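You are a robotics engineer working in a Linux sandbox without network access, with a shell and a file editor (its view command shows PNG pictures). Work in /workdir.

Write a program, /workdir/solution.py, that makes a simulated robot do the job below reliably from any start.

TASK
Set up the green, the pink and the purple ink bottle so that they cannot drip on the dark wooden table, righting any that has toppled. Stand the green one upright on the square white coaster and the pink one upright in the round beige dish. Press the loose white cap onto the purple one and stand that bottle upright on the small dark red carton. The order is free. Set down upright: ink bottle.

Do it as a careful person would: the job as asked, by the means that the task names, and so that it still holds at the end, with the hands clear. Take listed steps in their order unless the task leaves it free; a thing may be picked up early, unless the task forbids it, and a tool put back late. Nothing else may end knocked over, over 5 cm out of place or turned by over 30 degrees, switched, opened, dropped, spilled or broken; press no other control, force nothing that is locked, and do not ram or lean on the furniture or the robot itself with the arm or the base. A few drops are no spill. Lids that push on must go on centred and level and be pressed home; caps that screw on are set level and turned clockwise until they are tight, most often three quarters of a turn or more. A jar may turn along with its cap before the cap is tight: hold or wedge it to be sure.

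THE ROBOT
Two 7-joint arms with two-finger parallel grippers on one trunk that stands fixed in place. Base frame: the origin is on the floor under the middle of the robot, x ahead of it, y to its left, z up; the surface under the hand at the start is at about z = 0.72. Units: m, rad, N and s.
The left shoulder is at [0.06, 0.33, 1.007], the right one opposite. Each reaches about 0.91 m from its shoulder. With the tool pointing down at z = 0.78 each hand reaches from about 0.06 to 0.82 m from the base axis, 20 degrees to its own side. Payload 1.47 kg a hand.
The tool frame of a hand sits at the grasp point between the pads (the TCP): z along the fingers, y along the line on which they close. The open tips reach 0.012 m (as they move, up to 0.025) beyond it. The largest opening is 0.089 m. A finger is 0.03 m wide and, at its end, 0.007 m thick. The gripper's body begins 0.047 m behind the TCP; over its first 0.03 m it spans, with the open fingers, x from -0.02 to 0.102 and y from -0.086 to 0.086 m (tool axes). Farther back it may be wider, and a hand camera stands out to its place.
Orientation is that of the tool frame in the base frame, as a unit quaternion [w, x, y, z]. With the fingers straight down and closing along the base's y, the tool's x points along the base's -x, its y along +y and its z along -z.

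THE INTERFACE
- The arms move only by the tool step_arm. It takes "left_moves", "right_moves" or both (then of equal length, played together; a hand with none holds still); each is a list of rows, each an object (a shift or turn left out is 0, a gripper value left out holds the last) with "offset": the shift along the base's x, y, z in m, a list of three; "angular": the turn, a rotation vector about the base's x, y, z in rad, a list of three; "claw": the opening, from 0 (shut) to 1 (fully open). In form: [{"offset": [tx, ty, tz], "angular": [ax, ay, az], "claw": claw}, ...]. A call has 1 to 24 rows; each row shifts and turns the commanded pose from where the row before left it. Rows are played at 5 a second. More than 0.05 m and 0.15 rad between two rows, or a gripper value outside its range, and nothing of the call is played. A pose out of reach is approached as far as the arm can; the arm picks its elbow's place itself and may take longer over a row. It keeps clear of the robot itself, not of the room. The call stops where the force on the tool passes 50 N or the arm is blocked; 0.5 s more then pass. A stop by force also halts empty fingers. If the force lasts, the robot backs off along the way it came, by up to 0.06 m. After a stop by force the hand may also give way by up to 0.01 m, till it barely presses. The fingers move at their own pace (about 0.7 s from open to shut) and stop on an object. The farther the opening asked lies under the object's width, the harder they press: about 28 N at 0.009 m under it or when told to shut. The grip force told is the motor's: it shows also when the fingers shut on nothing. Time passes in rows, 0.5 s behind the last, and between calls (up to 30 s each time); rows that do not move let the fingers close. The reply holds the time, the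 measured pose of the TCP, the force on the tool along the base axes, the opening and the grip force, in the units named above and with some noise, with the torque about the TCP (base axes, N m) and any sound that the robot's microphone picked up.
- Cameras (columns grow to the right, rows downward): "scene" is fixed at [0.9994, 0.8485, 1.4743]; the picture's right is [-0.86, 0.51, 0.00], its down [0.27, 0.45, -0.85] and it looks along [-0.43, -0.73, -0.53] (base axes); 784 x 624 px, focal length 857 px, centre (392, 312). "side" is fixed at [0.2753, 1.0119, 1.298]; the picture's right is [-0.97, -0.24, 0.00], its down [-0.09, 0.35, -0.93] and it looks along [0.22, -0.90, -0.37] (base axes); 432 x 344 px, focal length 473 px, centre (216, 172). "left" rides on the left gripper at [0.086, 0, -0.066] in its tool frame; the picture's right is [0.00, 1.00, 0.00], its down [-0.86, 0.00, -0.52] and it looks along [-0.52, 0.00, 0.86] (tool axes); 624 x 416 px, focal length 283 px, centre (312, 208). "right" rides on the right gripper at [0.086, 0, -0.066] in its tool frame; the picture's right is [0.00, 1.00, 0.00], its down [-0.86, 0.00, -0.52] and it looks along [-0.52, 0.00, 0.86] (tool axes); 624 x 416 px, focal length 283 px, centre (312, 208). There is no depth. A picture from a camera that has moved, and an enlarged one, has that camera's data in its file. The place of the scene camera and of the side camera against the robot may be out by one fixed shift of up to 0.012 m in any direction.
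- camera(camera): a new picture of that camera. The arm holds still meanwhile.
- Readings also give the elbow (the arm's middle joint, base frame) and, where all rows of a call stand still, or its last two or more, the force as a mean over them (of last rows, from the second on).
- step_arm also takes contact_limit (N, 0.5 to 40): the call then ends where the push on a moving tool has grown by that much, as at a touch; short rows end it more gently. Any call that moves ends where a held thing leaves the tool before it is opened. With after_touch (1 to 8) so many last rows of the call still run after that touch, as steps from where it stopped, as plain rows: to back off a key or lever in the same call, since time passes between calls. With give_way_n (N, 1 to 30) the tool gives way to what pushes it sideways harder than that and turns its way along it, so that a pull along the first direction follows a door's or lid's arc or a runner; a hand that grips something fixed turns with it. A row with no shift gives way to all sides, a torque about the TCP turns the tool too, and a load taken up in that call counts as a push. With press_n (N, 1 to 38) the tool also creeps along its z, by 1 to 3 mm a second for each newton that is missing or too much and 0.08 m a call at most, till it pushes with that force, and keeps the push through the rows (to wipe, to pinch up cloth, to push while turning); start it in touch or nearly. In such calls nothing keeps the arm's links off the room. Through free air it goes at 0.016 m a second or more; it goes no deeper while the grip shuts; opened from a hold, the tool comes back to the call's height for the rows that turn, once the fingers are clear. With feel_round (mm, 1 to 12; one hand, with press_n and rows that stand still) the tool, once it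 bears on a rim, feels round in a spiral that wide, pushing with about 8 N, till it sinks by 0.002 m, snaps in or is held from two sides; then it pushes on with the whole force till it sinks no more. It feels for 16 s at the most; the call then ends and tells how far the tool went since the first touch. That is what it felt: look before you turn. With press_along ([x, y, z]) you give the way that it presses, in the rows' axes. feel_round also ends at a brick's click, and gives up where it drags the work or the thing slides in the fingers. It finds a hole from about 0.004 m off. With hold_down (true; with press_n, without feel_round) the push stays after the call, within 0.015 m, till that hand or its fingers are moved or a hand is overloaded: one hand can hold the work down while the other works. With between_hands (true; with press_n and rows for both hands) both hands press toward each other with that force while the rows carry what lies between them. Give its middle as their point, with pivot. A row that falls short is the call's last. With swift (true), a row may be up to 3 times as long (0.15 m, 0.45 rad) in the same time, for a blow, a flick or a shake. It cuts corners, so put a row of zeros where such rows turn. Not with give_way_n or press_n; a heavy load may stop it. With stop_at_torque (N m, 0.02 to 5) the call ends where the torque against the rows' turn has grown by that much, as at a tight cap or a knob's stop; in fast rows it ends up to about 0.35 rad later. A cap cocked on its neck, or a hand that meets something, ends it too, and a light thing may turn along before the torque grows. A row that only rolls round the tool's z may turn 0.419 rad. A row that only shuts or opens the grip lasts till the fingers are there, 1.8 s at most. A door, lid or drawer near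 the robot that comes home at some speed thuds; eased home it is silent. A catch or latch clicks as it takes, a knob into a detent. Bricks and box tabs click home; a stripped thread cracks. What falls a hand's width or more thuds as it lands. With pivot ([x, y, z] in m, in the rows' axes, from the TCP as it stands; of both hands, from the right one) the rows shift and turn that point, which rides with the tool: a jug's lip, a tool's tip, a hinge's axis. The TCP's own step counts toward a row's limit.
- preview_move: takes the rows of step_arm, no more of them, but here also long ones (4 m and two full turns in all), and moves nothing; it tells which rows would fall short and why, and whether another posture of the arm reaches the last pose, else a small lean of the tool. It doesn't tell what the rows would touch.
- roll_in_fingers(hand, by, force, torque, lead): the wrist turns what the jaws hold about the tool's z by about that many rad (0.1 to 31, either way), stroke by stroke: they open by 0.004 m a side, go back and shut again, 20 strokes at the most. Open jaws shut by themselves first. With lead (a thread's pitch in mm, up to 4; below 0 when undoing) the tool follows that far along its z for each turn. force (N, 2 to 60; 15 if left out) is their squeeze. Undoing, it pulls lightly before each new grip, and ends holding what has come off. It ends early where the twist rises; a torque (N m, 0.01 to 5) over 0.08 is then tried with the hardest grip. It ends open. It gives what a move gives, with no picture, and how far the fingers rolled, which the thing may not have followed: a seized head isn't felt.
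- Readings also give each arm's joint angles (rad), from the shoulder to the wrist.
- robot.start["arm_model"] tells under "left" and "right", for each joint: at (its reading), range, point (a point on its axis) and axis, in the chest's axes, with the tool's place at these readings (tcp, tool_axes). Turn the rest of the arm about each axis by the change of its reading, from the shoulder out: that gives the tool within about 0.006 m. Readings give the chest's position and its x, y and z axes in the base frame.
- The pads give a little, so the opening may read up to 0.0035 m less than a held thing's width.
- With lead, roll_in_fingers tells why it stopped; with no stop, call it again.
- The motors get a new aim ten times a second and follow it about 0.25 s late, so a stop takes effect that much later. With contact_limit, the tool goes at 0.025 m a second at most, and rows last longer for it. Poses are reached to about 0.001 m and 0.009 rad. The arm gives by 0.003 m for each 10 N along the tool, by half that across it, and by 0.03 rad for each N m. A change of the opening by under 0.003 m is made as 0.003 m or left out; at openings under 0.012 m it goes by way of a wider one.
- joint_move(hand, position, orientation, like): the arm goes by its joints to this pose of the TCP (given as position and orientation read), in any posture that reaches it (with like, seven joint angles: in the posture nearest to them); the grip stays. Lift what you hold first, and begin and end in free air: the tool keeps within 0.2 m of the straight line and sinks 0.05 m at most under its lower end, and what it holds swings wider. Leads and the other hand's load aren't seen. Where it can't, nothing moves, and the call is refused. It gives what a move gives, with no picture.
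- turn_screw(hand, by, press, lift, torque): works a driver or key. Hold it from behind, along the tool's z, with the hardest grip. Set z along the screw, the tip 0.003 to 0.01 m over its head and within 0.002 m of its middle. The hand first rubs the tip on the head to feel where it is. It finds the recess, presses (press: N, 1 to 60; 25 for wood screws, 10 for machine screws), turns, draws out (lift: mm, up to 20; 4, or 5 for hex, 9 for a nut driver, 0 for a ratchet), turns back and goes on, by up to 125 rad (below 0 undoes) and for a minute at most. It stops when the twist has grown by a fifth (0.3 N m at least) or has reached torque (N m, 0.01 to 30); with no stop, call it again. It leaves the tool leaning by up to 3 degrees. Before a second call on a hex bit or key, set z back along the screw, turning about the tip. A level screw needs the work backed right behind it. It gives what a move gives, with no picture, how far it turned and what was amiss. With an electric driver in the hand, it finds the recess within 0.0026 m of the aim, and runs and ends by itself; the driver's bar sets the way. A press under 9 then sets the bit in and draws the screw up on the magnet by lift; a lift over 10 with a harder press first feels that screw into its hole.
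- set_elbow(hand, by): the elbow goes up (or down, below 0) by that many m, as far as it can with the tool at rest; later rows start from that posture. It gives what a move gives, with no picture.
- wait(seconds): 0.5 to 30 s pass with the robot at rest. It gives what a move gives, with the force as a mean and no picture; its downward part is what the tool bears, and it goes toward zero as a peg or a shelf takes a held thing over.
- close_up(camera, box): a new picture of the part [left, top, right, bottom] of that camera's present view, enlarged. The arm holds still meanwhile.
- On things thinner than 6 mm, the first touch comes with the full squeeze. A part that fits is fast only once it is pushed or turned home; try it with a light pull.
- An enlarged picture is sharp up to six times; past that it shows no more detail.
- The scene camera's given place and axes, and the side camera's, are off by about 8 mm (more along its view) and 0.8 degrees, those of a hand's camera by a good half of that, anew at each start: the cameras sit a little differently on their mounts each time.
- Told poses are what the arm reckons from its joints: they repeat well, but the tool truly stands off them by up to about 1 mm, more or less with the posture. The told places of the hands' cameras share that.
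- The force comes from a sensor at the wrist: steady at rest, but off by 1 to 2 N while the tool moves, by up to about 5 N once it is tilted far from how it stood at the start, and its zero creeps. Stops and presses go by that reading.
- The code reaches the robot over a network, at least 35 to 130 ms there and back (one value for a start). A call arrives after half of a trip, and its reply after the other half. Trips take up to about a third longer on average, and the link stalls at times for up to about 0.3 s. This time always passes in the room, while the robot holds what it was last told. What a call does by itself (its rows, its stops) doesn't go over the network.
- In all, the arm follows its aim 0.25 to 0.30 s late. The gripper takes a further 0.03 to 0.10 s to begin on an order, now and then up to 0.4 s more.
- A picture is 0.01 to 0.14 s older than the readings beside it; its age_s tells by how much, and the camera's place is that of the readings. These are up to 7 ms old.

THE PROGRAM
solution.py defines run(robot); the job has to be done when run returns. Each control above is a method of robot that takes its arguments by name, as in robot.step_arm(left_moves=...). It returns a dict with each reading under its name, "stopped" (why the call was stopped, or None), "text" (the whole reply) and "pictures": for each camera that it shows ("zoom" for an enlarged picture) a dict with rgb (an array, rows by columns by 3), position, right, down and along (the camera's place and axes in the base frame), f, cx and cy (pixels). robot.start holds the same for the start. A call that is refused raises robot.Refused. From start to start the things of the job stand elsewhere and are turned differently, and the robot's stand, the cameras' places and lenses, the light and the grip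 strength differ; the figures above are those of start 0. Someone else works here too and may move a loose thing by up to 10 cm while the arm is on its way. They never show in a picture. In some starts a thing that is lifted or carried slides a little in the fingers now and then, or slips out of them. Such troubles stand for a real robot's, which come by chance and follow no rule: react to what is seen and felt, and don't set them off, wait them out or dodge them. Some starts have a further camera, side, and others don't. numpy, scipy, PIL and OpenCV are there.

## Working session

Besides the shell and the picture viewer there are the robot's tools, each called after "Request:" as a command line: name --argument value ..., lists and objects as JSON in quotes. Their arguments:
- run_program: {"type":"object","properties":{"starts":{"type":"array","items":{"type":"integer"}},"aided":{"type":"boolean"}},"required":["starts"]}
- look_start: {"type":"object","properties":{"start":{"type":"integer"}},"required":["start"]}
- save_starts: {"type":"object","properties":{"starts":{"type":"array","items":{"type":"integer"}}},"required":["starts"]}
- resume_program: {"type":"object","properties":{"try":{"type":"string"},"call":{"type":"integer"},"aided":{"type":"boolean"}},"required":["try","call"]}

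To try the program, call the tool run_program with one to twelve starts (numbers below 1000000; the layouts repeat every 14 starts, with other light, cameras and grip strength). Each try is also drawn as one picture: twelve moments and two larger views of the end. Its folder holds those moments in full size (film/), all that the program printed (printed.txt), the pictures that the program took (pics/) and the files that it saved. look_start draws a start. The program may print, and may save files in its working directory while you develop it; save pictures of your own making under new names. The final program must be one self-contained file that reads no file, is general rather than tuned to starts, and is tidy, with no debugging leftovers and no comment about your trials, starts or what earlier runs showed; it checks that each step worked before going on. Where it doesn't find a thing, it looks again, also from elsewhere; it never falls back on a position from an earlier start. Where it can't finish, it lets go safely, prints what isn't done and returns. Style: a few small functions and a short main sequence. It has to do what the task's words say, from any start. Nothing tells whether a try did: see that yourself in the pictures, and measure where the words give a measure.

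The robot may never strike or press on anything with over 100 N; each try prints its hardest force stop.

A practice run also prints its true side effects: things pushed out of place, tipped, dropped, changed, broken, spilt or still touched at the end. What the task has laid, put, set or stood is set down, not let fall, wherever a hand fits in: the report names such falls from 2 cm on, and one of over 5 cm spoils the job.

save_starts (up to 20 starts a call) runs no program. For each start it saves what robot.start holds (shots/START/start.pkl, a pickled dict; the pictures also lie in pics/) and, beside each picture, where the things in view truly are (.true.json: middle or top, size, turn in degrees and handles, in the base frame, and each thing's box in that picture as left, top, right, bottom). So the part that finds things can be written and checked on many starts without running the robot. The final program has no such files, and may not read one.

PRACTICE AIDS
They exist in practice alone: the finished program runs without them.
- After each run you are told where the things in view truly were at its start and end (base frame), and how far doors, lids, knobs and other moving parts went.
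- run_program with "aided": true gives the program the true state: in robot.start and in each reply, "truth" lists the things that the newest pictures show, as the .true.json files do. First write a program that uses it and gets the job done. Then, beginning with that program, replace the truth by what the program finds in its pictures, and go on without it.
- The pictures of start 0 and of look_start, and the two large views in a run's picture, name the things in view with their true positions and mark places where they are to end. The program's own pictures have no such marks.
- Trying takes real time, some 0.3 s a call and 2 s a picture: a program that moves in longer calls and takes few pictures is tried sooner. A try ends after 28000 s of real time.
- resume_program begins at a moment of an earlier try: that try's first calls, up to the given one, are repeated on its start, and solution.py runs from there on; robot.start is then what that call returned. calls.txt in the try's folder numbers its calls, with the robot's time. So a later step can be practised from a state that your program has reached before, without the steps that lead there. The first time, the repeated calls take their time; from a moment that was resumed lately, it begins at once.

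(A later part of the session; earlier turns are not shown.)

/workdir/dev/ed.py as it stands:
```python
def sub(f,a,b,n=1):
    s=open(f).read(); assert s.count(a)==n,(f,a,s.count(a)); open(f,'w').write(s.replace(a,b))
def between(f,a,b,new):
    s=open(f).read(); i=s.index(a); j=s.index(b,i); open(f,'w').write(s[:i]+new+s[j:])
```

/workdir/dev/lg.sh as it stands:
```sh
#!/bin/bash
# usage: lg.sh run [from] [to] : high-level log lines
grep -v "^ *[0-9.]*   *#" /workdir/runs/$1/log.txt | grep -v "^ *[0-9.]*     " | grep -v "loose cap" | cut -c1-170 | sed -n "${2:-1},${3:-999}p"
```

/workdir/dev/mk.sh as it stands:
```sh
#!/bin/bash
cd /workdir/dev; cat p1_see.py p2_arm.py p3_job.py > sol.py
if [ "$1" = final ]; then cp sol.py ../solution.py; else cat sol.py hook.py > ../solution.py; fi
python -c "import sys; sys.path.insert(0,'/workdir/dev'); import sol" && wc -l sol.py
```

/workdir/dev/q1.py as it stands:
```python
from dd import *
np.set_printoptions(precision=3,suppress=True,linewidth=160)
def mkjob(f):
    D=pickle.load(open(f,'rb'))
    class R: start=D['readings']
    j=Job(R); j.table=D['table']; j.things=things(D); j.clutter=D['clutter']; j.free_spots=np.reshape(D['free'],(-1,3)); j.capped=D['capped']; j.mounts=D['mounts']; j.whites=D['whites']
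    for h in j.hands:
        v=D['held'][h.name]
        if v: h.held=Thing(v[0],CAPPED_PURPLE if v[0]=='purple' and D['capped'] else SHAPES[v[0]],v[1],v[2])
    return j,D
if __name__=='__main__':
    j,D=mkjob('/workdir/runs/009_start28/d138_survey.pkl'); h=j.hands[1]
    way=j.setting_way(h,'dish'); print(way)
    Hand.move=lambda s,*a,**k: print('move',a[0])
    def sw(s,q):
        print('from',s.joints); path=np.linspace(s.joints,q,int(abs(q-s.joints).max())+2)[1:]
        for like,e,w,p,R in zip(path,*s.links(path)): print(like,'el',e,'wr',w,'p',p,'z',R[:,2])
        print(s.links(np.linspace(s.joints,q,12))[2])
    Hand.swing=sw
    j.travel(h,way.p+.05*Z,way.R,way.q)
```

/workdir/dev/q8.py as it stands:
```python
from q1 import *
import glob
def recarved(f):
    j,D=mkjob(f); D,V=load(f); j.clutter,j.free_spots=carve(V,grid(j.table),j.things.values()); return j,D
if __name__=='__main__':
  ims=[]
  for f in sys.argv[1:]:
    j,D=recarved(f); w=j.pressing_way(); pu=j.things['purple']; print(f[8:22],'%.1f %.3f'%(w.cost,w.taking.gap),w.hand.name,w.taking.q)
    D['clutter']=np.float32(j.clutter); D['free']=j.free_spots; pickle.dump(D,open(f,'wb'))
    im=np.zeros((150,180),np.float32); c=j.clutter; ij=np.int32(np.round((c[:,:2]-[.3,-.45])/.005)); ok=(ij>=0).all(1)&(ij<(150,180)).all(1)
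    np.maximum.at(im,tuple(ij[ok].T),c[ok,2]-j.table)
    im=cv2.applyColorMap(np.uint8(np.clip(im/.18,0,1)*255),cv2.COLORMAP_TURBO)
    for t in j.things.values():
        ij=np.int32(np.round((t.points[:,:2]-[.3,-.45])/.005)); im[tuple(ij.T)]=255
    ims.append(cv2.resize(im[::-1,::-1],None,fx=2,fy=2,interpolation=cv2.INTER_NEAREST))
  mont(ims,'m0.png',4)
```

View /workdir/dev/m0.png

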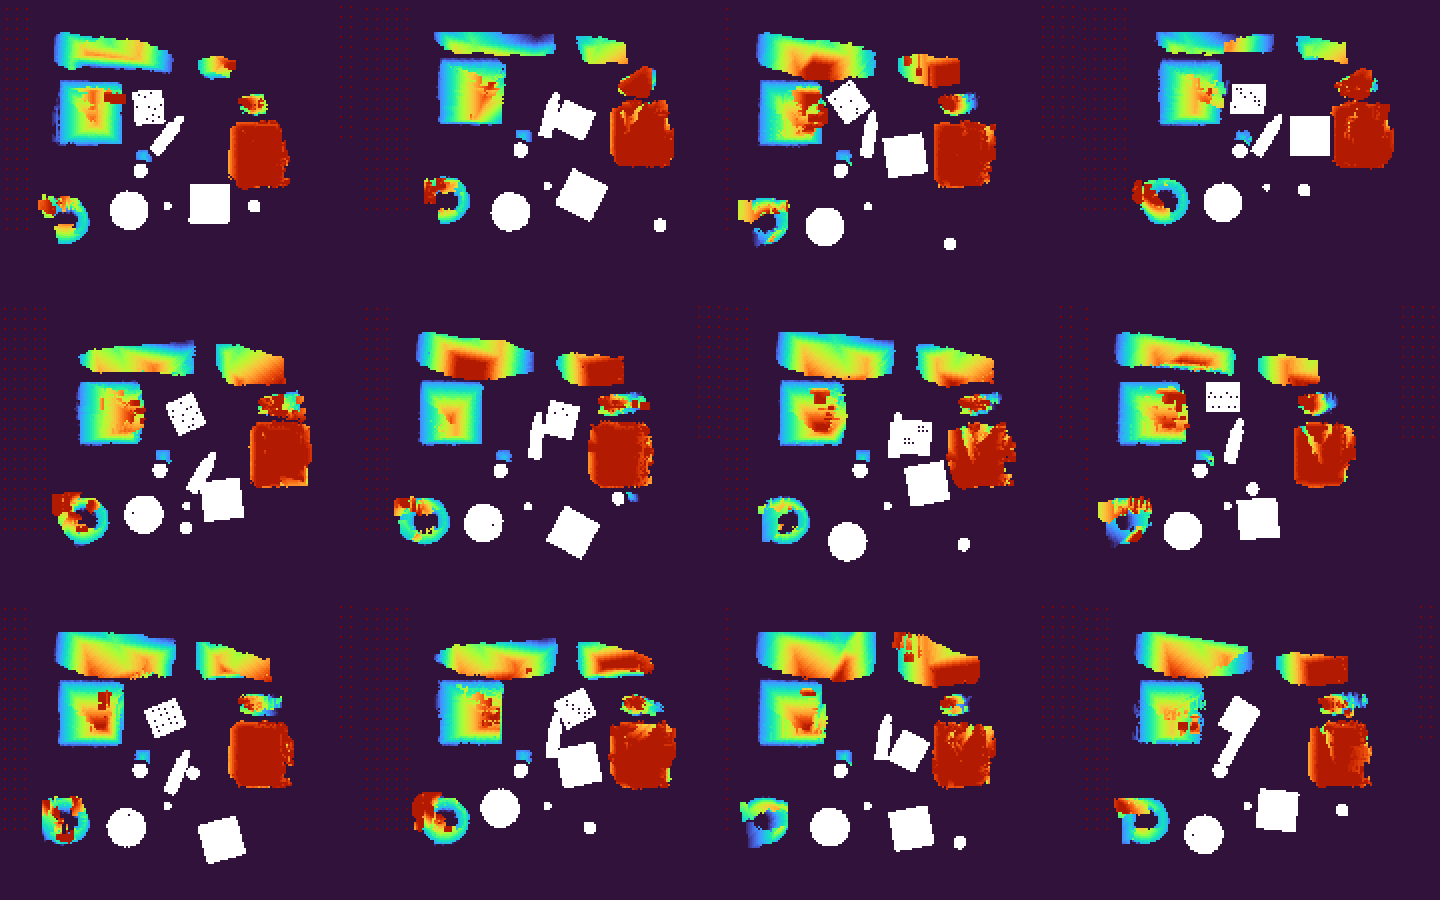

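```bash
cd /workdir/dev && python - <<'E'
from ed import *
between('p1_see.py',"    solid = (through == 0)","    for k in range(1, solid","""    solid = (through == 0) & (seen >= 3)
    solid[..., 0] = ndimage.binary_opening(solid[..., 0] & ndimage.binary_erosion(top), np.ones((3, 3)))
    solid[ndimage.binary_dilation(known, iterations=2)] = False
""")
E
./mk.sh; python q8.py $(for d in ../runs/015_*; do ls $d/*survey.pkl|head -1; done)
```

```text
1214 sol.py
015_start100/d 0.2 0.017 right [ 0.255  0.215  0.038  2.11  -0.011  0.817  0.3  ]
015_start101/d 0.0 0.030 right [ 0.157  0.018 -0.094  2.367  0.002  0.758 -0.2  ]
015_start102/d 0.1 0.030 right [ 0.207  0.025  0.285  2.356 -0.01   0.761  0.5  ]
015_start103/d 0.1 0.030 right [ 0.338  0.403  0.069  1.837 -0.035  0.903 -0.1  ]
015_start104/d 0.1 0.030 right [ 0.491  0.302  0.16   1.991 -0.063  0.853 -0.1  ]
015_start105/d 0.4 0.013 right [ 0.116  0.264  0.153  2.046 -0.054  0.836  0.3  ]
015_start106/d 0.0 0.030 right [ 0.512 -0.025 -0.091  2.415 -0.003  0.751 -0.1  ]
015_start107/d 0.2 0.030 left [ 0.392  0.561  0.193  1.602 -0.123  0.991  0.1  ]
015_start109/d 0.2 0.030 right [ 0.355  0.649  0.18   1.458 -0.125  1.045  0.3  ]
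015_start110/d 0.1 0.030 right [ 0.393  0.133  0.061  2.219 -0.011  0.79   0.2  ]
015_start111/d 0.1 0.030 right [ 0.648  0.001 -0.209  2.384  0.     0.756  0.7  ]
015_start113/d 0.2 0.019 right [ 0.241  0.174  0.018  2.17  -0.004  0.798  0.   ]
```

View /workdir/dev/m0.png

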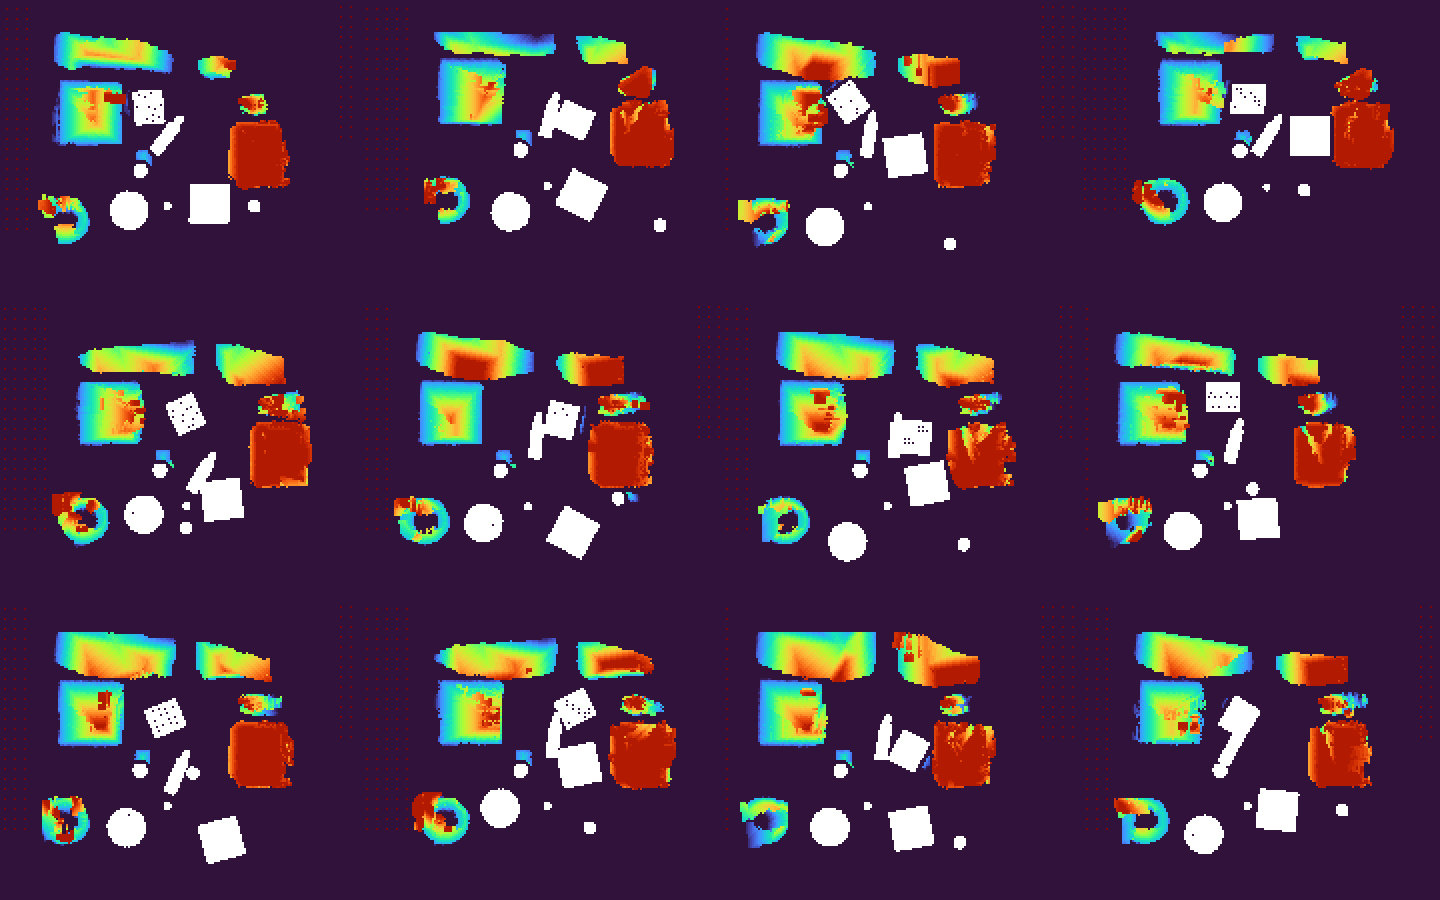

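Request:
run_program --starts '[200,201,202,203,204,205,207,208,209,210,211,213]'

```text
start 200: the program ran to its end; ended at 717 s after 641 calls; force stops 0; side effects: none; picture: runs/016_start200/film.png
truly, at the start (base frame, m): ink refill middle [0.62, 0.147, 0.79], turned -180.0 degrees; coaster blank middle [0.658, -0.016, 0.722], turned 9.0 degrees; ink refill middle [0.7, 0.076, 0.734], turned -100.0 degrees; sorting dish middle [0.479, 0.186, 0.738], turned 59.0 degrees; ink refill middle [0.437, -0.127, 0.765], turned -175.0 degrees; gems carton middle [0.791, 0.127, 0.75], turned 36.0 degrees; ink refill cap middle [0.625, -0.15, 0.825], turned 180.0 degrees; ink refill middle [0.625, -0.15, 0.769], turned 180.0 degrees; storage box middle [0.66, -0.15, 0.795], turned 180.0 degrees; lid middle [0.785, -0.14, 0.814], turned 180.0 degrees; ink refill cap middle [0.62, 0.147, 0.841], turned -180.0 degrees; button jar middle [0.785, -0.14, 0.769], turned 180.0 degrees; packing tape middle [0.495, 0.335, 0.744], turned 180.0 degrees; ink refill cap middle [0.53, 0.08, 0.731], turned 180.0 degrees; ink refill cap middle [0.756, 0.066, 0.734], turned -100.0 degrees; rubber stamp middle [0.64, 0.14, 0.735], turned 180.0 degrees
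truly, at the end (base frame, m): ink refill middle [0.659, -0.016, 0.764], turned 38.0 degrees; coaster blank middle [0.658, -0.016, 0.722], turned 9.0 degrees; ink refill middle [0.48, 0.188, 0.77], turned -138.0 degrees; sorting dish middle [0.479, 0.186, 0.738], turned 59.0 degrees; ink refill middle [0.798, 0.115, 0.825], turned -143.0 degrees; gems carton middle [0.791, 0.127, 0.75], turned 36.0 degrees; ink refill cap middle [0.48, 0.188, 0.826], turned -138.0 degrees; packing tape middle [0.495, 0.335, 0.744], turned 180.0 degrees; ink refill cap middle [0.625, -0.15, 0.825], turned 180.0 degrees; ink refill middle [0.625, -0.15, 0.769], turned 180.0 degrees; storage box middle [0.66, -0.15, 0.795], turned 180.0 degrees; rubber stamp middle [0.641, 0.134, 0.735], turned -174.0 degrees; ink refill cap middle [0.659, -0.016, 0.815], turned 38.0 degrees; ink refill cap middle [0.798, 0.115, 0.881], turned -164.0 degrees; paper pad middle [0.764, 0.269, 0.75], turned 179.0 degrees; lid middle [0.785, -0.14, 0.814], turned 180.0 degrees
Looking again: the pink left the fingers
Looking again: the green found no footing
Looking again: the green found no footing
Looking again: the left hand fell short
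While backing off: the left hand fell short
Looking again: the carton does not look as expected
All three bottles stand in their places and the purple one is capped.

start 201: the program ran to its end; ended at 338 s after 321 calls; force stops 0; side effects: none; picture: runs/016_start201/film.png
truly, at the start (base frame, m): ink refill middle [0.67, 0.047, 0.79], turned -180.0 degrees; coaster blank middle [0.708, -0.128, 0.722], turned -179.0 degrees; ink refill middle [0.701, -0.017, 0.734], turned -123.0 degrees; sorting dish middle [0.54, 0.09, 0.738], turned 180.0 degrees; ink refill middle [0.572, -0.113, 0.765], turned -176.0 degrees; gems carton middle [0.799, 0.027, 0.75], turned -91.0 degrees; packing tape middle [0.545, 0.235, 0.744], turned 180.0 degrees; ink refill cap middle [0.67, 0.047, 0.841], turned -180.0 degrees; ink refill cap middle [0.675, -0.25, 0.825], turned 180.0 degrees; ink refill cap middle [0.58, -0.02, 0.731], turned 180.0 degrees; rubber stamp middle [0.69, 0.04, 0.735], turned 180.0 degrees; ink refill middle [0.675, -0.25, 0.769], turned 180.0 degrees; ring binder middle [0.699, 0.541, 0.869], turned -133.0 degrees; storage box middle [0.71, -0.25, 0.795], turned 180.0 degrees; file folder middle [0.701, 0.541, 0.903], turned -133.0 degrees; file folder middle [0.701, 0.54, 0.897], turned -133.0 degrees
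truly, at the end (base frame, m): ink refill middle [0.709, -0.128, 0.764], turned 120.0 degrees; coaster blank middle [0.708, -0.128, 0.722], turned -179.0 degrees; ink refill middle [0.541, 0.092, 0.77], turned -18.0 degrees; sorting dish middle [0.54, 0.09, 0.738], turned 180.0 degrees; ink refill middle [0.799, 0.028, 0.825], turned -146.0 degrees; gems carton middle [0.799, 0.027, 0.75], turned -91.0 degrees; ink refill cap middle [0.541, 0.092, 0.826], turned -18.0 degrees; packing tape middle [0.545, 0.235, 0.744], turned 180.0 degrees; ink refill cap middle [0.675, -0.25, 0.825], turned 180.0 degrees; ink refill middle [0.675, -0.25, 0.769], turned 180.0 degrees; storage box middle [0.71, -0.25, 0.795], turned 180.0 degrees; ink refill cap middle [0.709, -0.128, 0.815], turned 120.0 degrees; file folder middle [0.701, 0.541, 0.903], turned -133.0 degrees; file folder middle [0.701, 0.54, 0.897], turned -133.0 degrees; ring binder middle [0.699, 0.541, 0.869], turned -133.0 degrees; file folder middle [0.715, 0.545, 0.908], turned -133.0 degrees
All three bottles stand in their places and the purple one is capped.

start 202: the program ran to its end; ended at 338 s after 321 calls; force stops 0; side effects: none; picture: runs/016_start202/film.png
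truly, at the start (base frame, m): ink refill middle [0.62, 0.047, 0.79], turned -180.0 degrees; coaster blank middle [0.547, -0.108, 0.722], turned -82.0 degrees; ink refill middle [0.608, -0.055, 0.734], turned -122.0 degrees; sorting dish middle [0.509, 0.086, 0.738], turned 2.0 degrees; ink refill middle [0.476, -0.019, 0.765], turned 158.0 degrees; gems carton middle [0.759, -0.016, 0.75], turned -156.0 degrees; packing tape middle [0.495, 0.235, 0.744], turned 180.0 degrees; ink refill cap middle [0.62, 0.047, 0.841], turned -180.0 degrees; ink refill cap middle [0.625, -0.25, 0.825], turned 180.0 degrees; rubber stamp middle [0.64, 0.04, 0.735], turned 180.0 degrees; ink refill cap middle [0.53, -0.02, 0.731], turned 180.0 degrees; ring binder middle [0.649, 0.541, 0.869], turned -133.0 degrees; file folder middle [0.651, 0.541, 0.903], turned -133.0 degrees; file folder middle [0.651, 0.54, 0.897], turned -133.0 degrees; paper pad middle [0.764, 0.169, 0.75], turned 179.0 degrees; file folder middle [0.665, 0.545, 0.908], turned -133.0 degrees
truly, at the end (base frame, m): ink refill middle [0.547, -0.108, 0.764], turned 150.0 degrees; coaster blank middle [0.547, -0.108, 0.722], turned -82.0 degrees; ink refill middle [0.509, 0.084, 0.77], turned -124.0 degrees; sorting dish middle [0.509, 0.086, 0.738], turned 2.0 degrees; ink refill middle [0.759, -0.017, 0.825], turned 143.0 degrees; gems carton middle [0.759, -0.016, 0.75], turned -156.0 degrees; ink refill cap middle [0.625, -0.25, 0.825], turned 180.0 degrees; packing tape middle [0.495, 0.235, 0.744], turned 180.0 degrees; ink refill cap middle [0.509, 0.084, 0.826], turned -124.0 degrees; ink refill cap middle [0.547, -0.108, 0.815], turned 150.0 degrees; ink refill middle [0.625, -0.25, 0.769], turned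 180.0 degrees; storage box middle [0.66, -0.25, 0.795], turned 180.0 degrees; file folder middle [0.651, 0.541, 0.903], turned -133.0 degrees; file folder middle [0.651, 0.54, 0.897], turned -133.0 degrees; ring binder middle [0.649, 0.541, 0.869], turned -133.0 degrees; file folder middle [0.665, 0.545, 0.908], turned -133.0 degrees
truly, parts that move: clamp lamp power switch slides from 0 (shut) to 14 (open) mm: 0 at the start, 0 to 0 on the way, 0 at the end
All three bottles stand in their places and the purple one is capped.

start 203: the program ran to its end; ended at 1013 s after 736 calls; force stops 0; side effects: ink refill/cap tipped; picture: runs/016_start203/film.png
truly, at the start (base frame, m): ink refill middle [0.62, 0.097, 0.79], turned -180.0 degrees; coaster blank middle [0.467, -0.085, 0.722], turned 61.0 degrees; ink refill middle [0.697, 0.007, 0.734], turned 83.0 degrees; sorting dish middle [0.49, 0.14, 0.738], turned 180.0 degrees; ink refill middle [0.551, -0.198, 0.765], turned 83.0 degrees; gems carton middle [0.747, -0.055, 0.75], turned -15.0 degrees; file folder middle [0.651, 0.591, 0.903], turned -133.0 degrees; file folder middle [0.651, 0.59, 0.897], turned -133.0 degrees; file folder middle [0.665, 0.595, 0.908], turned -133.0 degrees; file folder middle [0.675, 0.599, 0.913], turned -133.0 degrees; ring binder middle [0.649, 0.591, 0.869], turned -133.0 degrees; paper pad middle [0.645, 0.585, 0.789], turned -178.0 degrees; wire tray middle [0.645, 0.585, 0.79], turned 180.0 degrees; paper pad middle [0.645, 0.585, 0.773], turned 180.0 degrees; ink refill cap middle [0.625, -0.2, 0.825], turned 180.0 degrees; ink refill middle [0.625, -0.2, 0.769], turned 180.0 degrees
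truly, at the end (base frame, m): ink refill middle [0.467, -0.085, 0.764], turned 165.0 degrees; coaster blank middle [0.467, -0.085, 0.722], turned 61.0 degrees; ink refill middle [0.49, 0.14, 0.77], turned 74.0 degrees; sorting dish middle [0.49, 0.14, 0.738], turned 180.0 degrees; ink refill middle [0.551, -0.198, 0.765], turned 83.0 degrees; gems carton middle [0.747, -0.055, 0.75], turned -15.0 degrees; ink refill cap middle [0.49, 0.14, 0.826], turned 74.0 degrees; ink refill cap middle [0.625, -0.2, 0.825], turned 180.0 degrees; packing tape middle [0.495, 0.285, 0.744], turned 180.0 degrees; ink refill cap middle [0.467, -0.085, 0.815], turned 165.0 degrees; ink refill middle [0.625, -0.2, 0.769], turned 180.0 degrees; storage box middle [0.66, -0.2, 0.795], turned 180.0 degrees; file folder middle [0.651, 0.591, 0.903], turned -133.0 degrees; file folder middle [0.651, 0.59, 0.897], turned -133.0 degrees; ring binder middle [0.649, 0.591, 0.869], turned -133.0 degrees; file folder middle [0.665, 0.595, 0.908], turned -133.0 degrees
truly, parts that move: clamp lamp power switch slides from 0 (shut) to 14 (open) mm: 0 at the start, 0 to 0 on the way, 0 at the end
Looking again: the cap left the fingers
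Looking again: no safe move is in sight
Looking again: no safe move is in sight
Looking again: no safe move is in sight
Looking again: no safe move is in sight
Looking again: no safe move is in sight
Looking again: no safe move is in sight
Looking again: no safe move is in sight
Looking again: no safe move is in sight
Looking again: no safe move is in sight
Looking again: no safe move is in sight
Looking again: no safe move is in sight
Looking again: no safe move is in sight
Looking again: no safe move is in sight
Looking again: no safe move is in sight
Looking again: no safe move is in sight
Not done: purple, cap

start 204: the program ran to its end; ended at 705 s after 616 calls; force stops 0; side effects: none; picture: runs/016_start204/film.png
truly, at the start (base frame, m): ink refill middle [0.62, 0.097, 0.79], turned -180.0 degrees; coaster blank middle [0.587, -0.071, 0.722], turned -80.0 degrees; ink refill middle [0.697, 0.007, 0.734], turned 85.0 degrees; sorting dish middle [0.44, 0.128, 0.738], turned -103.0 degrees; ink refill middle [0.434, -0.163, 0.765], turned 154.0 degrees; gems carton middle [0.703, -0.043, 0.75], turned 175.0 degrees; ink refill cap middle [0.62, 0.097, 0.841], turned -180.0 degrees; packing tape middle [0.495, 0.285, 0.744], turned 180.0 degrees; ink refill cap middle [0.53, 0.03, 0.731], turned 180.0 degrees; ink refill cap middle [0.625, -0.2, 0.825], turned 180.0 degrees; rubber stamp middle [0.64, 0.09, 0.735], turned 180.0 degrees; ink refill middle [0.625, -0.2, 0.769], turned 180.0 degrees; storage box middle [0.66, -0.2, 0.795], turned 180.0 degrees; paper pad middle [0.764, 0.219, 0.75], turned 179.0 degrees; paper pad middle [0.76, 0.223, 0.738], turned 178.0 degrees
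truly, at the end (base frame, m): ink refill middle [0.588, -0.072, 0.764], turned 150.0 degrees; coaster blank middle [0.587, -0.071, 0.722], turned -80.0 degrees; ink refill middle [0.44, 0.127, 0.77], turned 99.0 degrees; sorting dish middle [0.44, 0.128, 0.738], turned -103.0 degrees; ink refill middle [0.702, -0.043, 0.825], turned 165.0 degrees; gems carton middle [0.703, -0.043, 0.75], turned 175.0 degrees; ink refill cap middle [0.44, 0.127, 0.826], turned 99.0 degrees; ink refill cap middle [0.625, -0.2, 0.825], turned 180.0 degrees; packing tape middle [0.495, 0.285, 0.744], turned 180.0 degrees; ink refill middle [0.625, -0.2, 0.769], turned 180.0 degrees; storage box middle [0.66, -0.2, 0.795], turned 180.0 degrees; ink refill cap middle [0.588, -0.072, 0.815], turned 150.0 degrees; ink refill cap middle [0.702, -0.043, 0.881], turned 178.0 degrees; file folder middle [0.651, 0.591, 0.903], turned -133.0 degrees; file folder middle [0.651, 0.59, 0.897], turned -133.0 degrees; ring binder middle [0.649, 0.591, 0.869], turned -133.0 degrees
Looking again: the pink left the fingers
Looking again: the right hand cannot reach that far
Looking again: the right hand cannot reach that far
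Looking again: the right hand cannot reach that far
Looking again: the purple left the fingers
All three bottles stand in their places and the purple one is capped.

start 205: the program ran to its end; ended at 351 s after 314 calls; force stops 0; side effects: none; picture: runs/016_start205/film.png
truly, at the start (base frame, m): ink refill middle [0.62, 0.147, 0.79], turned -180.0 degrees; coaster blank middle [0.5, 0.002, 0.722], turned -85.0 degrees; ink refill middle [0.684, 0.063, 0.734], turned 76.0 degrees; sorting dish middle [0.469, 0.19, 0.738], turned -32.0 degrees; ink refill middle [0.574, 0.016, 0.765], turned 3.0 degrees; gems carton middle [0.801, 0.089, 0.75], turned 92.0 degrees; ink refill cap middle [0.625, -0.15, 0.825], turned 180.0 degrees; packing tape middle [0.495, 0.335, 0.744], turned 180.0 degrees; ink refill cap middle [0.62, 0.147, 0.841], turned -180.0 degrees; ink refill middle [0.625, -0.15, 0.769], turned 180.0 degrees; storage box middle [0.66, -0.15, 0.795], turned 180.0 degrees; ink refill cap middle [0.53, 0.08, 0.731], turned 180.0 degrees; lid middle [0.785, -0.14, 0.814], turned 180.0 degrees; rubber stamp middle [0.64, 0.14, 0.735], turned 180.0 degrees; file folder middle [0.651, 0.641, 0.903], turned -133.0 degrees; file folder middle [0.651, 0.64, 0.897], turned -133.0 degrees
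truly, at the end (base frame, m): ink refill middle [0.5, 0.002, 0.764], turned -176.0 degrees; coaster blank middle [0.5, 0.002, 0.722], turned -85.0 degrees; ink refill middle [0.469, 0.188, 0.77], turned 53.0 degrees; sorting dish middle [0.469, 0.19, 0.738], turned -32.0 degrees; ink refill middle [0.801, 0.089, 0.825], turned 4.0 degrees; gems carton middle [0.801, 0.089, 0.75], turned 92.0 degrees; ink refill cap middle [0.469, 0.188, 0.826], turned 53.0 degrees; packing tape middle [0.495, 0.335, 0.744], turned 180.0 degrees; ink refill cap middle [0.625, -0.15, 0.825], turned 180.0 degrees; ink refill middle [0.625, -0.15, 0.769], turned 180.0 degrees; storage box middle [0.66, -0.15, 0.795], turned 180.0 degrees; ink refill cap middle [0.5, 0.002, 0.815], turned -176.0 degrees; rubber stamp middle [0.64, 0.14, 0.735], turned 180.0 degrees; paper pad middle [0.764, 0.269, 0.75], turned 179.0 degrees; lid middle [0.785, -0.14, 0.814], turned 180.0 degrees; file folder middle [0.651, 0.64, 0.897], turned -133.0 degrees
truly, parts that move: clamp lamp power switch slides from 0 (shut) to 14 (open) mm: 0 at the start, 0 to 0 on the way, 0 at the end
All three bottles stand in their places and the purple one is capped.

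start 207: the program ran to its end; ended at 649 s after 594 calls; force stops 0; side effects: none; picture: runs/016_start207/film.png
truly, at the start (base frame, m): ink refill middle [0.62, 0.097, 0.79], turned -180.0 degrees; coaster blank middle [0.447, -0.107, 0.722], turned 106.0 degrees; ink refill middle [0.607, 0.006, 0.734], turned 67.0 degrees; sorting dish middle [0.474, 0.132, 0.738], turned -1.0 degrees; ink refill middle [0.614, -0.035, 0.765], turned -86.0 degrees; gems carton middle [0.751, 0.034, 0.75], turned -68.0 degrees; ink refill cap middle [0.62, 0.097, 0.841], turned -180.0 degrees; packing tape middle [0.495, 0.285, 0.744], turned 180.0 degrees; ink refill cap middle [0.625, -0.2, 0.825], turned 180.0 degrees; ink refill cap middle [0.53, 0.03, 0.731], turned 180.0 degrees; rubber stamp middle [0.64, 0.09, 0.735], turned 180.0 degrees; ink refill middle [0.625, -0.2, 0.769], turned 180.0 degrees; storage box middle [0.66, -0.2, 0.795], turned 180.0 degrees; ink refill cap middle [0.659, -0.016, 0.734], turned 67.0 degrees
truly, at the end (base frame, m): ink refill middle [0.448, -0.107, 0.764], turned 165.0 degrees; coaster blank middle [0.447, -0.107, 0.722], turned 106.0 degrees; ink refill middle [0.474, 0.132, 0.77], turned -29.0 degrees; sorting dish middle [0.474, 0.132, 0.738], turned -1.0 degrees; ink refill middle [0.751, 0.036, 0.825], turned -57.0 degrees; gems carton middle [0.751, 0.034, 0.75], turned -68.0 degrees; ink refill cap middle [0.474, 0.132, 0.826], turned -29.0 degrees; ink refill cap middle [0.448, -0.107, 0.815], turned 165.0 degrees; ink refill cap middle [0.625, -0.2, 0.825], turned 180.0 degrees; packing tape middle [0.495, 0.285, 0.744], turned 180.0 degrees; ink refill middle [0.625, -0.2, 0.769],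 turned 180.0 degrees; storage box middle [0.66, -0.2, 0.795], turned 180.0 degrees; file folder middle [0.651, 0.591, 0.903], turned -133.0 degrees; file folder middle [0.651, 0.59, 0.897], turned -133.0 degrees; ring binder middle [0.649, 0.591, 0.869], turned -133.0 degrees; file folder middle [0.665, 0.595, 0.908], turned -133.0 degrees
Looking again: the pink left the fingers
Looking again: the pink left the fingers
Looking again: the pink left the fingers
Looking again: the pink left the fingers
All three bottles stand in their places and the purple one is capped.

start 208: the program ran to its end; ended at 372 s after 353 calls; force stops 0; side effects: none; picture: runs/016_start208/film.png
truly, at the start (base frame, m): ink refill middle [0.62, 0.047, 0.79], turned -180.0 degrees; coaster blank middle [0.634, -0.099, 0.722], turned -78.0 degrees; ink refill middle [0.698, -0.037, 0.734], turned 81.0 degrees; sorting dish middle [0.526, 0.097, 0.738], turned -46.0 degrees; ink refill middle [0.477, -0.126, 0.765], turned -19.0 degrees; gems carton middle [0.775, -0.089, 0.75], turned -63.0 degrees; ink refill cap middle [0.625, -0.25, 0.825], turned 180.0 degrees; ink refill cap middle [0.62, 0.047, 0.841], turned -180.0 degrees; packing tape middle [0.495, 0.235, 0.744], turned 180.0 degrees; ink refill middle [0.625, -0.25, 0.769], turned 180.0 degrees; storage box middle [0.66, -0.25, 0.795], turned 180.0 degrees; ink refill cap middle [0.53, -0.02, 0.731], turned 180.0 degrees; rubber stamp middle [0.64, 0.04, 0.735], turned 180.0 degrees
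truly, at the end (base frame, m): ink refill middle [0.635, -0.1, 0.764], turned -165.0 degrees; coaster blank middle [0.634, -0.099, 0.722], turned -78.0 degrees; ink refill middle [0.529, 0.098, 0.77], turned -24.0 degrees; sorting dish middle [0.526, 0.097, 0.738], turned -46.0 degrees; ink refill middle [0.776, -0.09, 0.825], turned -18.0 degrees; gems carton middle [0.775, -0.089, 0.75], turned -63.0 degrees; ink refill cap middle [0.625, -0.25, 0.825], turned 180.0 degrees; ink refill cap middle [0.529, 0.098, 0.826], turned -24.0 degrees; packing tape middle [0.495, 0.235, 0.744], turned 180.0 degrees; ink refill middle [0.625, -0.25, 0.769], turned 180.0 degrees; storage box middle [0.66, -0.25, 0.795], turned 180.0 degrees; ink refill cap middle [0.635, -0.1, 0.815], turned -165.0 degrees; file folder middle [0.651, 0.541, 0.903], turned -133.0 degrees; file folder middle [0.651, 0.54, 0.897], turned -133.0 degrees; ring binder middle [0.649, 0.541, 0.869], turned -133.0 degrees; file folder middle [0.665, 0.545, 0.908], turned -133.0 degrees
Looking again: the right hand cannot reach that far
All three bottles stand in their places and the purple one is capped.

start 209: the program ran to its end; ended at 358 s after 341 calls; force stops 0; side effects: none; picture: runs/016_start209/film.png
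truly, at the start (base frame, m): ink refill middle [0.62, 0.147, 0.79], turned -180.0 degrees; coaster blank middle [0.476, -0.031, 0.722], turned 10.0 degrees; ink refill middle [0.694, 0.039, 0.734], turned 80.0 degrees; sorting dish middle [0.477, 0.172, 0.738], turned -55.0 degrees; ink refill middle [0.44, -0.152, 0.765], turned -136.0 degrees; gems carton middle [0.669, -0.024, 0.75], turned 152.0 degrees; ink refill cap middle [0.625, -0.15, 0.825], turned 180.0 degrees; ink refill middle [0.625, -0.15, 0.769], turned 180.0 degrees; ink refill cap middle [0.62, 0.147, 0.841], turned -180.0 degrees; storage box middle [0.66, -0.15, 0.795], turned 180.0 degrees; packing tape middle [0.495, 0.335, 0.744], turned 180.0 degrees; ink refill cap middle [0.53, 0.08, 0.731], turned 180.0 degrees; lid middle [0.785, -0.14, 0.814], turned 180.0 degrees; rubber stamp middle [0.64, 0.14, 0.735], turned 180.0 degrees; button jar middle [0.785, -0.14, 0.769], turned 180.0 degrees
truly, at the end (base frame, m): ink refill middle [0.477, -0.029, 0.764], turned 150.0 degrees; coaster blank middle [0.476, -0.031, 0.722], turned 10.0 degrees; ink refill middle [0.48, 0.172, 0.77], turned 164.0 degrees; sorting dish middle [0.477, 0.172, 0.738], turned -55.0 degrees; ink refill middle [0.669, -0.026, 0.825], turned -120.0 degrees; gems carton middle [0.669, -0.024, 0.75], turned 152.0 degrees; ink refill cap middle [0.48, 0.172, 0.826], turned 164.0 degrees; packing tape middle [0.495, 0.335, 0.744], turned 180.0 degrees; ink refill cap middle [0.625, -0.15, 0.825], turned 180.0 degrees; ink refill cap middle [0.477, -0.029, 0.815], turned 150.0 degrees; ink refill middle [0.625, -0.15, 0.769], turned 180.0 degrees; storage box middle [0.66, -0.15, 0.795], turned 180.0 degrees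; ink refill cap middle [0.669, -0.026, 0.881], turned 151.0 degrees; rubber stamp middle [0.64, 0.14, 0.735], turned 180.0 degrees; paper pad middle [0.764, 0.269, 0.75], turned 179.0 degrees; lid middle [0.785, -0.14, 0.814], turned 180.0 degrees
Looking again: the left hand has no free way
Looking again: the left hand has no free way
All three bottles stand in their places and the purple one is capped.

start 210: the program ran to its end; ended at 332 s after 322 calls; force stops 0; side effects: none; picture: runs/016_start210/film.png
truly, at the start (base frame, m): ink refill middle [0.62, 0.097, 0.79], turned -180.0 degrees; coaster blank middle [0.495, -0.184, 0.722], turned -126.0 degrees; ink refill middle [0.691, 0.017, 0.734], turned -106.0 degrees; sorting dish middle [0.471, 0.127, 0.738], turned -170.0 degrees; ink refill middle [0.622, -0.04, 0.765], turned 27.0 degrees; gems carton middle [0.798, 0.045, 0.75], turned 148.0 degrees; ink refill cap middle [0.625, -0.2, 0.825], turned 180.0 degrees; ink refill middle [0.625, -0.2, 0.769], turned 180.0 degrees; storage box middle [0.66, -0.2, 0.795], turned 180.0 degrees; ink refill cap middle [0.62, 0.098, 0.841], turned -180.0 degrees; ink refill cap middle [0.53, 0.03, 0.731], turned 180.0 degrees; packing tape middle [0.495, 0.285, 0.744], turned 180.0 degrees; lid middle [0.785, -0.19, 0.814], turned 180.0 degrees; rubber stamp middle [0.64, 0.09, 0.735], turned 180.0 degrees; button jar middle [0.785, -0.19, 0.769], turned -180.0 degrees; ink refill cap middle [0.745, 0.002, 0.734], turned -106.0 degrees
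truly, at the end (base frame, m): ink refill middle [0.495, -0.185, 0.764], turned 165.0 degrees; coaster blank middle [0.495, -0.184, 0.722], turned -127.0 degrees; ink refill middle [0.471, 0.127, 0.77], turned 14.0 degrees; sorting dish middle [0.471, 0.127, 0.738], turned -170.0 degrees; ink refill middle [0.8, 0.046, 0.825], turned 42.0 degrees; gems carton middle [0.798, 0.045, 0.75], turned 148.0 degrees; ink refill cap middle [0.495, -0.185, 0.815], turned 165.0 degrees; ink refill cap middle [0.471, 0.127, 0.826], turned 14.0 degrees; ink refill cap middle [0.625, -0.2, 0.825], turned 180.0 degrees; packing tape middle [0.495, 0.285, 0.744], turned 180.0 degrees; ink refill middle [0.625, -0.2, 0.769], turned 180.0 degrees; storage box middle [0.66, -0.2, 0.795], turned 180.0 degrees; file folder middle [0.651, 0.591, 0.903], turned -133.0 degrees; file folder middle [0.65, 0.59, 0.897], turned -133.0 degrees; ring binder middle [0.649, 0.591, 0.869], turned -133.0 degrees; file folder middle [0.665, 0.596, 0.908], turned -133.0 degrees
All three bottles stand in their places and the purple one is capped.

start 211: the program ran to its end; ended at 338 s after 323 calls; force stops 0; side effects: none; picture: runs/016_start211/film.png
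truly, at the start (base frame, m): ink refill middle [0.62, 0.097, 0.79], turned -180.0 degrees; coaster blank middle [0.521, -0.046, 0.722], turned 173.0 degrees; ink refill middle [0.676, 0.068, 0.78], turned -154.0 degrees; sorting dish middle [0.46, 0.137, 0.738], turned -121.0 degrees; ink refill middle [0.521, -0.208, 0.765], turned -134.0 degrees; gems carton middle [0.752, 0.049, 0.75], turned 148.0 degrees; ink refill cap middle [0.625, -0.2, 0.825], turned 180.0 degrees; ink refill middle [0.625, -0.2, 0.769], turned 180.0 degrees; storage box middle [0.66, -0.2, 0.795], turned 180.0 degrees; ink refill cap middle [0.62, 0.097, 0.841], turned -180.0 degrees; packing tape middle [0.495, 0.285, 0.744], turned 180.0 degrees; ink refill cap middle [0.53, 0.03, 0.731], turned 180.0 degrees; lid middle [0.785, -0.19, 0.814], turned 180.0 degrees; rubber stamp middle [0.64, 0.09, 0.735], turned 180.0 degrees; button jar middle [0.785, -0.19, 0.769], turned 180.0 degrees; ink refill cap middle [0.721, 0.043, 0.802], turned -154.0 degrees
truly, at the end (base frame, m): ink refill middle [0.522, -0.046, 0.764], turned 165.0 degrees; coaster blank middle [0.521, -0.046, 0.722], turned 173.0 degrees; ink refill middle [0.459, 0.135, 0.77], turned -167.0 degrees; sorting dish middle [0.459, 0.135, 0.738], turned -122.0 degrees; ink refill middle [0.751, 0.047, 0.825], turned -104.0 degrees; gems carton middle [0.752, 0.049, 0.75], turned 148.0 degrees; ink refill cap middle [0.459, 0.135, 0.826], turned -167.0 degrees; ink refill cap middle [0.625, -0.2, 0.825], turned 180.0 degrees; packing tape middle [0.495, 0.285, 0.744], turned 180.0 degrees; ink refill middle [0.625, -0.2, 0.769], turned 180.0 degrees; storage box middle [0.66, -0.2, 0.795], turned 180.0 degrees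; ink refill cap middle [0.522, -0.046, 0.815], turned 165.0 degrees; file folder middle [0.651, 0.591, 0.903], turned -133.0 degrees; file folder middle [0.651, 0.59, 0.897], turned -133.0 degrees; ring binder middle [0.649, 0.591, 0.869], turned -133.0 degrees; file folder middle [0.665, 0.595, 0.908], turned -133.0 degrees
All three bottles stand in their places and the purple one is capped.

start 213: the program ran to its end; ended at 456 s after 418 calls; force stops 0; side effects: none; picture: runs/016_start213/film.png
truly, at the start (base frame, m): ink refill middle [0.67, 0.047, 0.79], turned -180.0 degrees; coaster blank middle [0.558, -0.106, 0.722], turned 62.0 degrees; ink refill middle [0.749, -0.026, 0.734], turned -105.0 degrees; sorting dish middle [0.514, 0.071, 0.738], turned 101.0 degrees; ink refill middle [0.483, -0.302, 0.765], turned 93.0 degrees; gems carton middle [0.746, -0.088, 0.75], turned 65.0 degrees; ink refill cap middle [0.675, -0.25, 0.825], turned 180.0 degrees; ink refill middle [0.675, -0.25, 0.769], turned 180.0 degrees; file folder middle [0.701, 0.541, 0.903], turned -133.0 degrees; file folder middle [0.701, 0.54, 0.897], turned -133.0 degrees; file folder middle [0.715, 0.545, 0.908], turned -133.0 degrees; ring binder middle [0.699, 0.541, 0.869], turned -133.0 degrees; storage box middle [0.71, -0.25, 0.795], turned 180.0 degrees; file folder middle [0.725, 0.549, 0.913], turned -133.0 degrees; paper pad middle [0.695, 0.535, 0.789], turned -178.0 degrees; wire tray middle [0.695, 0.535, 0.79], turned 180.0 degrees
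truly, at the end (base frame, m): ink refill middle [0.558, -0.107, 0.764], turned -180.0 degrees; coaster blank middle [0.558, -0.106, 0.722], turned 62.0 degrees; ink refill middle [0.571, 0.064, 0.77], turned -31.0 degrees; sorting dish middle [0.573, 0.063, 0.738], turned 99.0 degrees; ink refill middle [0.746, -0.087, 0.825], turned 91.0 degrees; gems carton middle [0.746, -0.088, 0.75], turned 65.0 degrees; ink refill cap middle [0.558, -0.107, 0.815], turned -180.0 degrees; packing tape middle [0.545, 0.235, 0.744], turned 180.0 degrees; ink refill cap middle [0.675, -0.25, 0.825], turned 180.0 degrees; ink refill cap middle [0.571, 0.064, 0.826], turned -31.0 degrees; ink refill middle [0.675, -0.25, 0.769], turned 180.0 degrees; storage box middle [0.71, -0.25, 0.795], turned 180.0 degrees; file folder middle [0.701, 0.541, 0.903], turned -133.0 degrees; file folder middle [0.701, 0.54, 0.897], turned -133.0 degrees; ring binder middle [0.699, 0.541, 0.869], turned -133.0 degrees; file folder middle [0.715, 0.545, 0.908], turned -133.0 degrees
Looking again: the dish is not where it was
All three bottles stand in their places and the purple one is capped.
```

```bash
cd /workdir/dev && ./lg.sh 016_start203 1 60; grep -n "left the fingers" -B8 ../runs/016_start203/log.txt | cut -c1-220 | head -30; grep -A9 SURVEY ../runs/016_start203/log.txt | grep " cap " | cut -c1-150|head -20
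```

```text
  52.0 SURVEY table 0.7210 undone ['pink', 'green', 'purple', 'cap']
  52.0 PLAN cap right cost 1.6 a-12 h19 hd-45/180 gap30/13
  52.0 taking cap right cost 1.6 a-12 h19 hd-45/180 gap30/13
  99.7 refit cap p[0.531, 0.0292, 0.721] a[0.0, 0.0, 1.0] 
 106.4 SET_DOWN
 108.8 PRINT Looking again: the cap left the fingers
 108.8 BACK_OFF
 159.6 SURVEY table 0.7210 undone ['pink', 'green', 'purple', 'cap']
 159.6 PLAN cap right cost 61.4 a-12 h19 hd89/180 gap-11/12
 159.6 PLAN pink right cost 2.7 a100 h28 hd-6/90 gap15/30
 159.6 taking pink right cost 2.7 a100 h28 hd-6/90 gap15/30
 190.4 refit pink p[0.6537, 0.012, 0.7362] a[0.99, -0.11, 0.0] 
 196.2 HAND_OVER
 202.2 gain 0.073 [0.6, 0.0, -2.4] deg 0
 202.2 load pink p[0.5304, -0.0399, 0.8991] a[-0.0, 0.9, 0.43]  CHANGED [-1.4, 0.0, 1.9]
 202.2 taking pink left cost 0.7 a-35 h75 hd147/135 gap14/29
 215.8 gain 0.007 [0.5, 1.0, -1.5] deg 2
 215.8 load pink p[0.5305, -0.0398, 0.8988] a[-0.0, 0.9, 0.43]  
 230.1 SET_DOWN
 235.0 refit dish p[0.4911, 0.1388, 0.721] a[0.0, 0.0, 1.0] 
 235.0 gain 0.071 [1.9, -1.9, 0.8] deg 2
 235.0 load pink p[0.4933, 0.1373, 0.7768] a[-0.02, 0.03, 1.0]  CHANGED [-1.2, 0.0, -0.1]
 242.8 refit pink p[0.4911, 0.139, 0.726] a[0.0, 0.0, 1.0] 
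 252.8 PLAN cap right cost 61.4 a-12 h19 hd89/180 gap-11/12
 252.8 PLAN green left cost 0.5 a20 h65 hd-45/-60 gap17/30
 252.8 taking green left cost 0.5 a20 h65 hd-45/-60 gap17/30
 265.9 refit green p[0.6213, 0.0968, 0.7504] a[0.0, 0.0, 1.0] 
 271.6 SET_DOWN
 279.4 refit coaster p[0.4677, -0.0857, 0.721] a[0.0, 0.0, 1.0] 
 279.4 gain 0.012 [0.2, -0.3, 0.2] deg 1
 279.4 load green p[0.4667, -0.0862, 0.7497] a[0.0, 0.0, 1.0]  
 289.8 refit green p[0.4677, -0.0855, 0.725] a[0.0, 0.0, 1.0] 
 294.9 PLAN cap right cost 61.4 a-12 h19 hd89/180 gap-11/12
 294.9 PRINT Looking again: no safe move is in sight
 294.9 BACK_OFF
 333.6 SURVEY table 0.7210 undone ['purple', 'cap']
 333.6 PLAN cap right cost 216.7 a-12 h19 hd89/180 gap-17/12
 333.6 PRINT Looking again: no safe move is in sight
 333.6 BACK_OFF
 383.1 SURVEY table 0.7210 undone ['purple', 'cap']
 383.1 PLAN none
 383.1 EASE_OUT
 383.1 PRINT Looking again: no safe move is in sight
 383.1 BACK_OFF
 435.1 SURVEY table 0.7210 undone ['purple', 'cap']
 435.1 PLAN none
 435.1 EASE_OUT
 435.1 PRINT Looking again: no safe move is in sight
 435.1 BACK_OFF
 487.4 SURVEY table 0.7210 undone ['purple', 'cap']
 487.4 PLAN cap right cost 66.9 a0 h19 hd-15/180 gap-11/0
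 487.4 EASE_OUT
 487.4 PRINT Looking again: no safe move is in sight
 487.4 BACK_OFF
 542.2 SURVEY table 0.7210 undone ['purple', 'cap']
 542.2 PLAN cap right cost 62.8 a-12 h19 hd89/164 gap-11/6
 542.2 PRINT Looking again: no safe move is in sight
 542.2 BACK_OFF
 593.6 SURVEY table 0.7210 undone ['purple', 'cap']
 593.6 PLAN none
55-  93.1   #56 step_ r 5 [0.5442, 0.0144, 0.8185] F [-0.1, 0.5, 0.2] w 0.0368 q [0.4, 0.6, 0.1, 1.6, 0.2, 1.0, 1.3]  el [0.25, -0.23, 1.22]  
56-  99.7 refit cap p[0.531, 0.0292, 0.721] a[0.0, 0.0, 1.0] 
57-  99.7   #63 step_ r 1 [0.5439, 0.0184, 0.8054] F [-0.1, 0.5, 0.2] w 0.0368 q [0.4, 0.6, 0.1, 1.6, 0.2, 0.9, 1.2]  el [0.25, -0.23, 1.21]  
58- 101.1   #64 step_ r 2 [0.5334, 0.0255, 0.7502] F [-0.1, 0.6, 0.2] w 0.0368 q [0.5, 0.7, 0.1, 1.7, 0.2, 0.8, 1.2]  el [0.26, -0.22, 1.19]  
59- 103.9   #65 step_ r 2 [0.5339, 0.0257, 0.7506] F [-0.2, 0.4, 0.3] w 0.0368 q [0.5, 0.7, 0.1, 1.7, 0.2, 0.8, 1.2]  el [0.27, -0.22, 1.19]  
60- 104.9   #69 step_ r 1 [0.534, 0.0258, 0.7508] F [-0.1, 0.4, 0.2] w 0.0148 q [0.5, 0.7, 0.1, 1.7, 0.2, 0.8, 1.2]  el [0.26, -0.22, 1.19]  
61- 106.4 SET_DOWN
62- 106.4   #70 step_ r 6 [0.5337, 0.0246, 0.9449] F [0.0, 0.5, -0.3] w 0.0056 q [0.5, 0.5, 0.1, 1.5, 0.2, 1.2, 1.3]  el [0.22, -0.24, 1.25] thud stopped in row 6 (right hand): the held thing left the tool; the comma
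63: 108.8 PRINT Looking again: the cap left the fingers
  52.0     cap p[0.5316, 0.029, 0.721] a[0.0, 0.0, 1.0]  merit 0.95
  52.0 PLAN cap right cost 1.6 a-12 h19 hd-45/180 gap30/13
  52.0 taking cap right cost 1.6 a-12 h19 hd-45/180 gap30/13
 159.6     cap p[0.6896, -0.1328, 0.7243] a[0.0, 0.0, 1.0]  merit 0.45
 159.6 PLAN cap right cost 61.4 a-12 h19 hd89/180 gap-11/12
 333.6     cap p[0.6896, -0.1327, 0.7247] a[0.0, 0.0, 1.0]  merit 0.44
 333.6 PLAN cap right cost 216.7 a-12 h19 hd89/180 gap-17/12
 383.1     cap p[0.6877, -0.1267, 0.7359] a[0.17, -0.68, -0.72]  merit 0.55
 435.1     cap p[0.6891, -0.1275, 0.7361] a[0.02, -0.63, -0.78]  merit 0.53
 487.4     cap p[0.8692, -0.0692, 0.7216] a[-0.68, 0.19, 0.71]  merit 0.52
 487.4 PLAN cap right cost 66.9 a0 h19 hd-15/180 gap-11/0
 542.2     cap p[0.6899, -0.1331, 0.7243] a[0.0, 0.0, 1.0]  merit 0.45
 542.2 PLAN cap right cost 62.8 a-12 h19 hd89/164 gap-11/6
 593.6     cap p[0.6883, -0.1275, 0.7351] a[0.11, -0.67, -0.73]  merit 0.53
 646.0     cap p[0.6891, -0.1287, 0.7375] a[0.04, -0.47, -0.88]  merit 0.53
 700.2     cap p[0.6879, -0.1272, 0.7363] a[0.17, -0.64, -0.75]  merit 0.54
 750.3     cap p[0.6879, -0.1266, 0.737] a[0.16, -0.65, -0.74]  merit 0.54
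 802.2     cap p[0.6883, -0.1276, 0.7361] a[0.09, -0.62, -0.78]  merit 0.53
 853.5     cap p[0.6882, -0.1275, 0.7368] a[0.14, -0.59, -0.79]  merit 0.55
 906.0     cap p[0.6871, -0.1263, 0.7348] a[0.26, -0.78, -0.57]  merit 0.49
```

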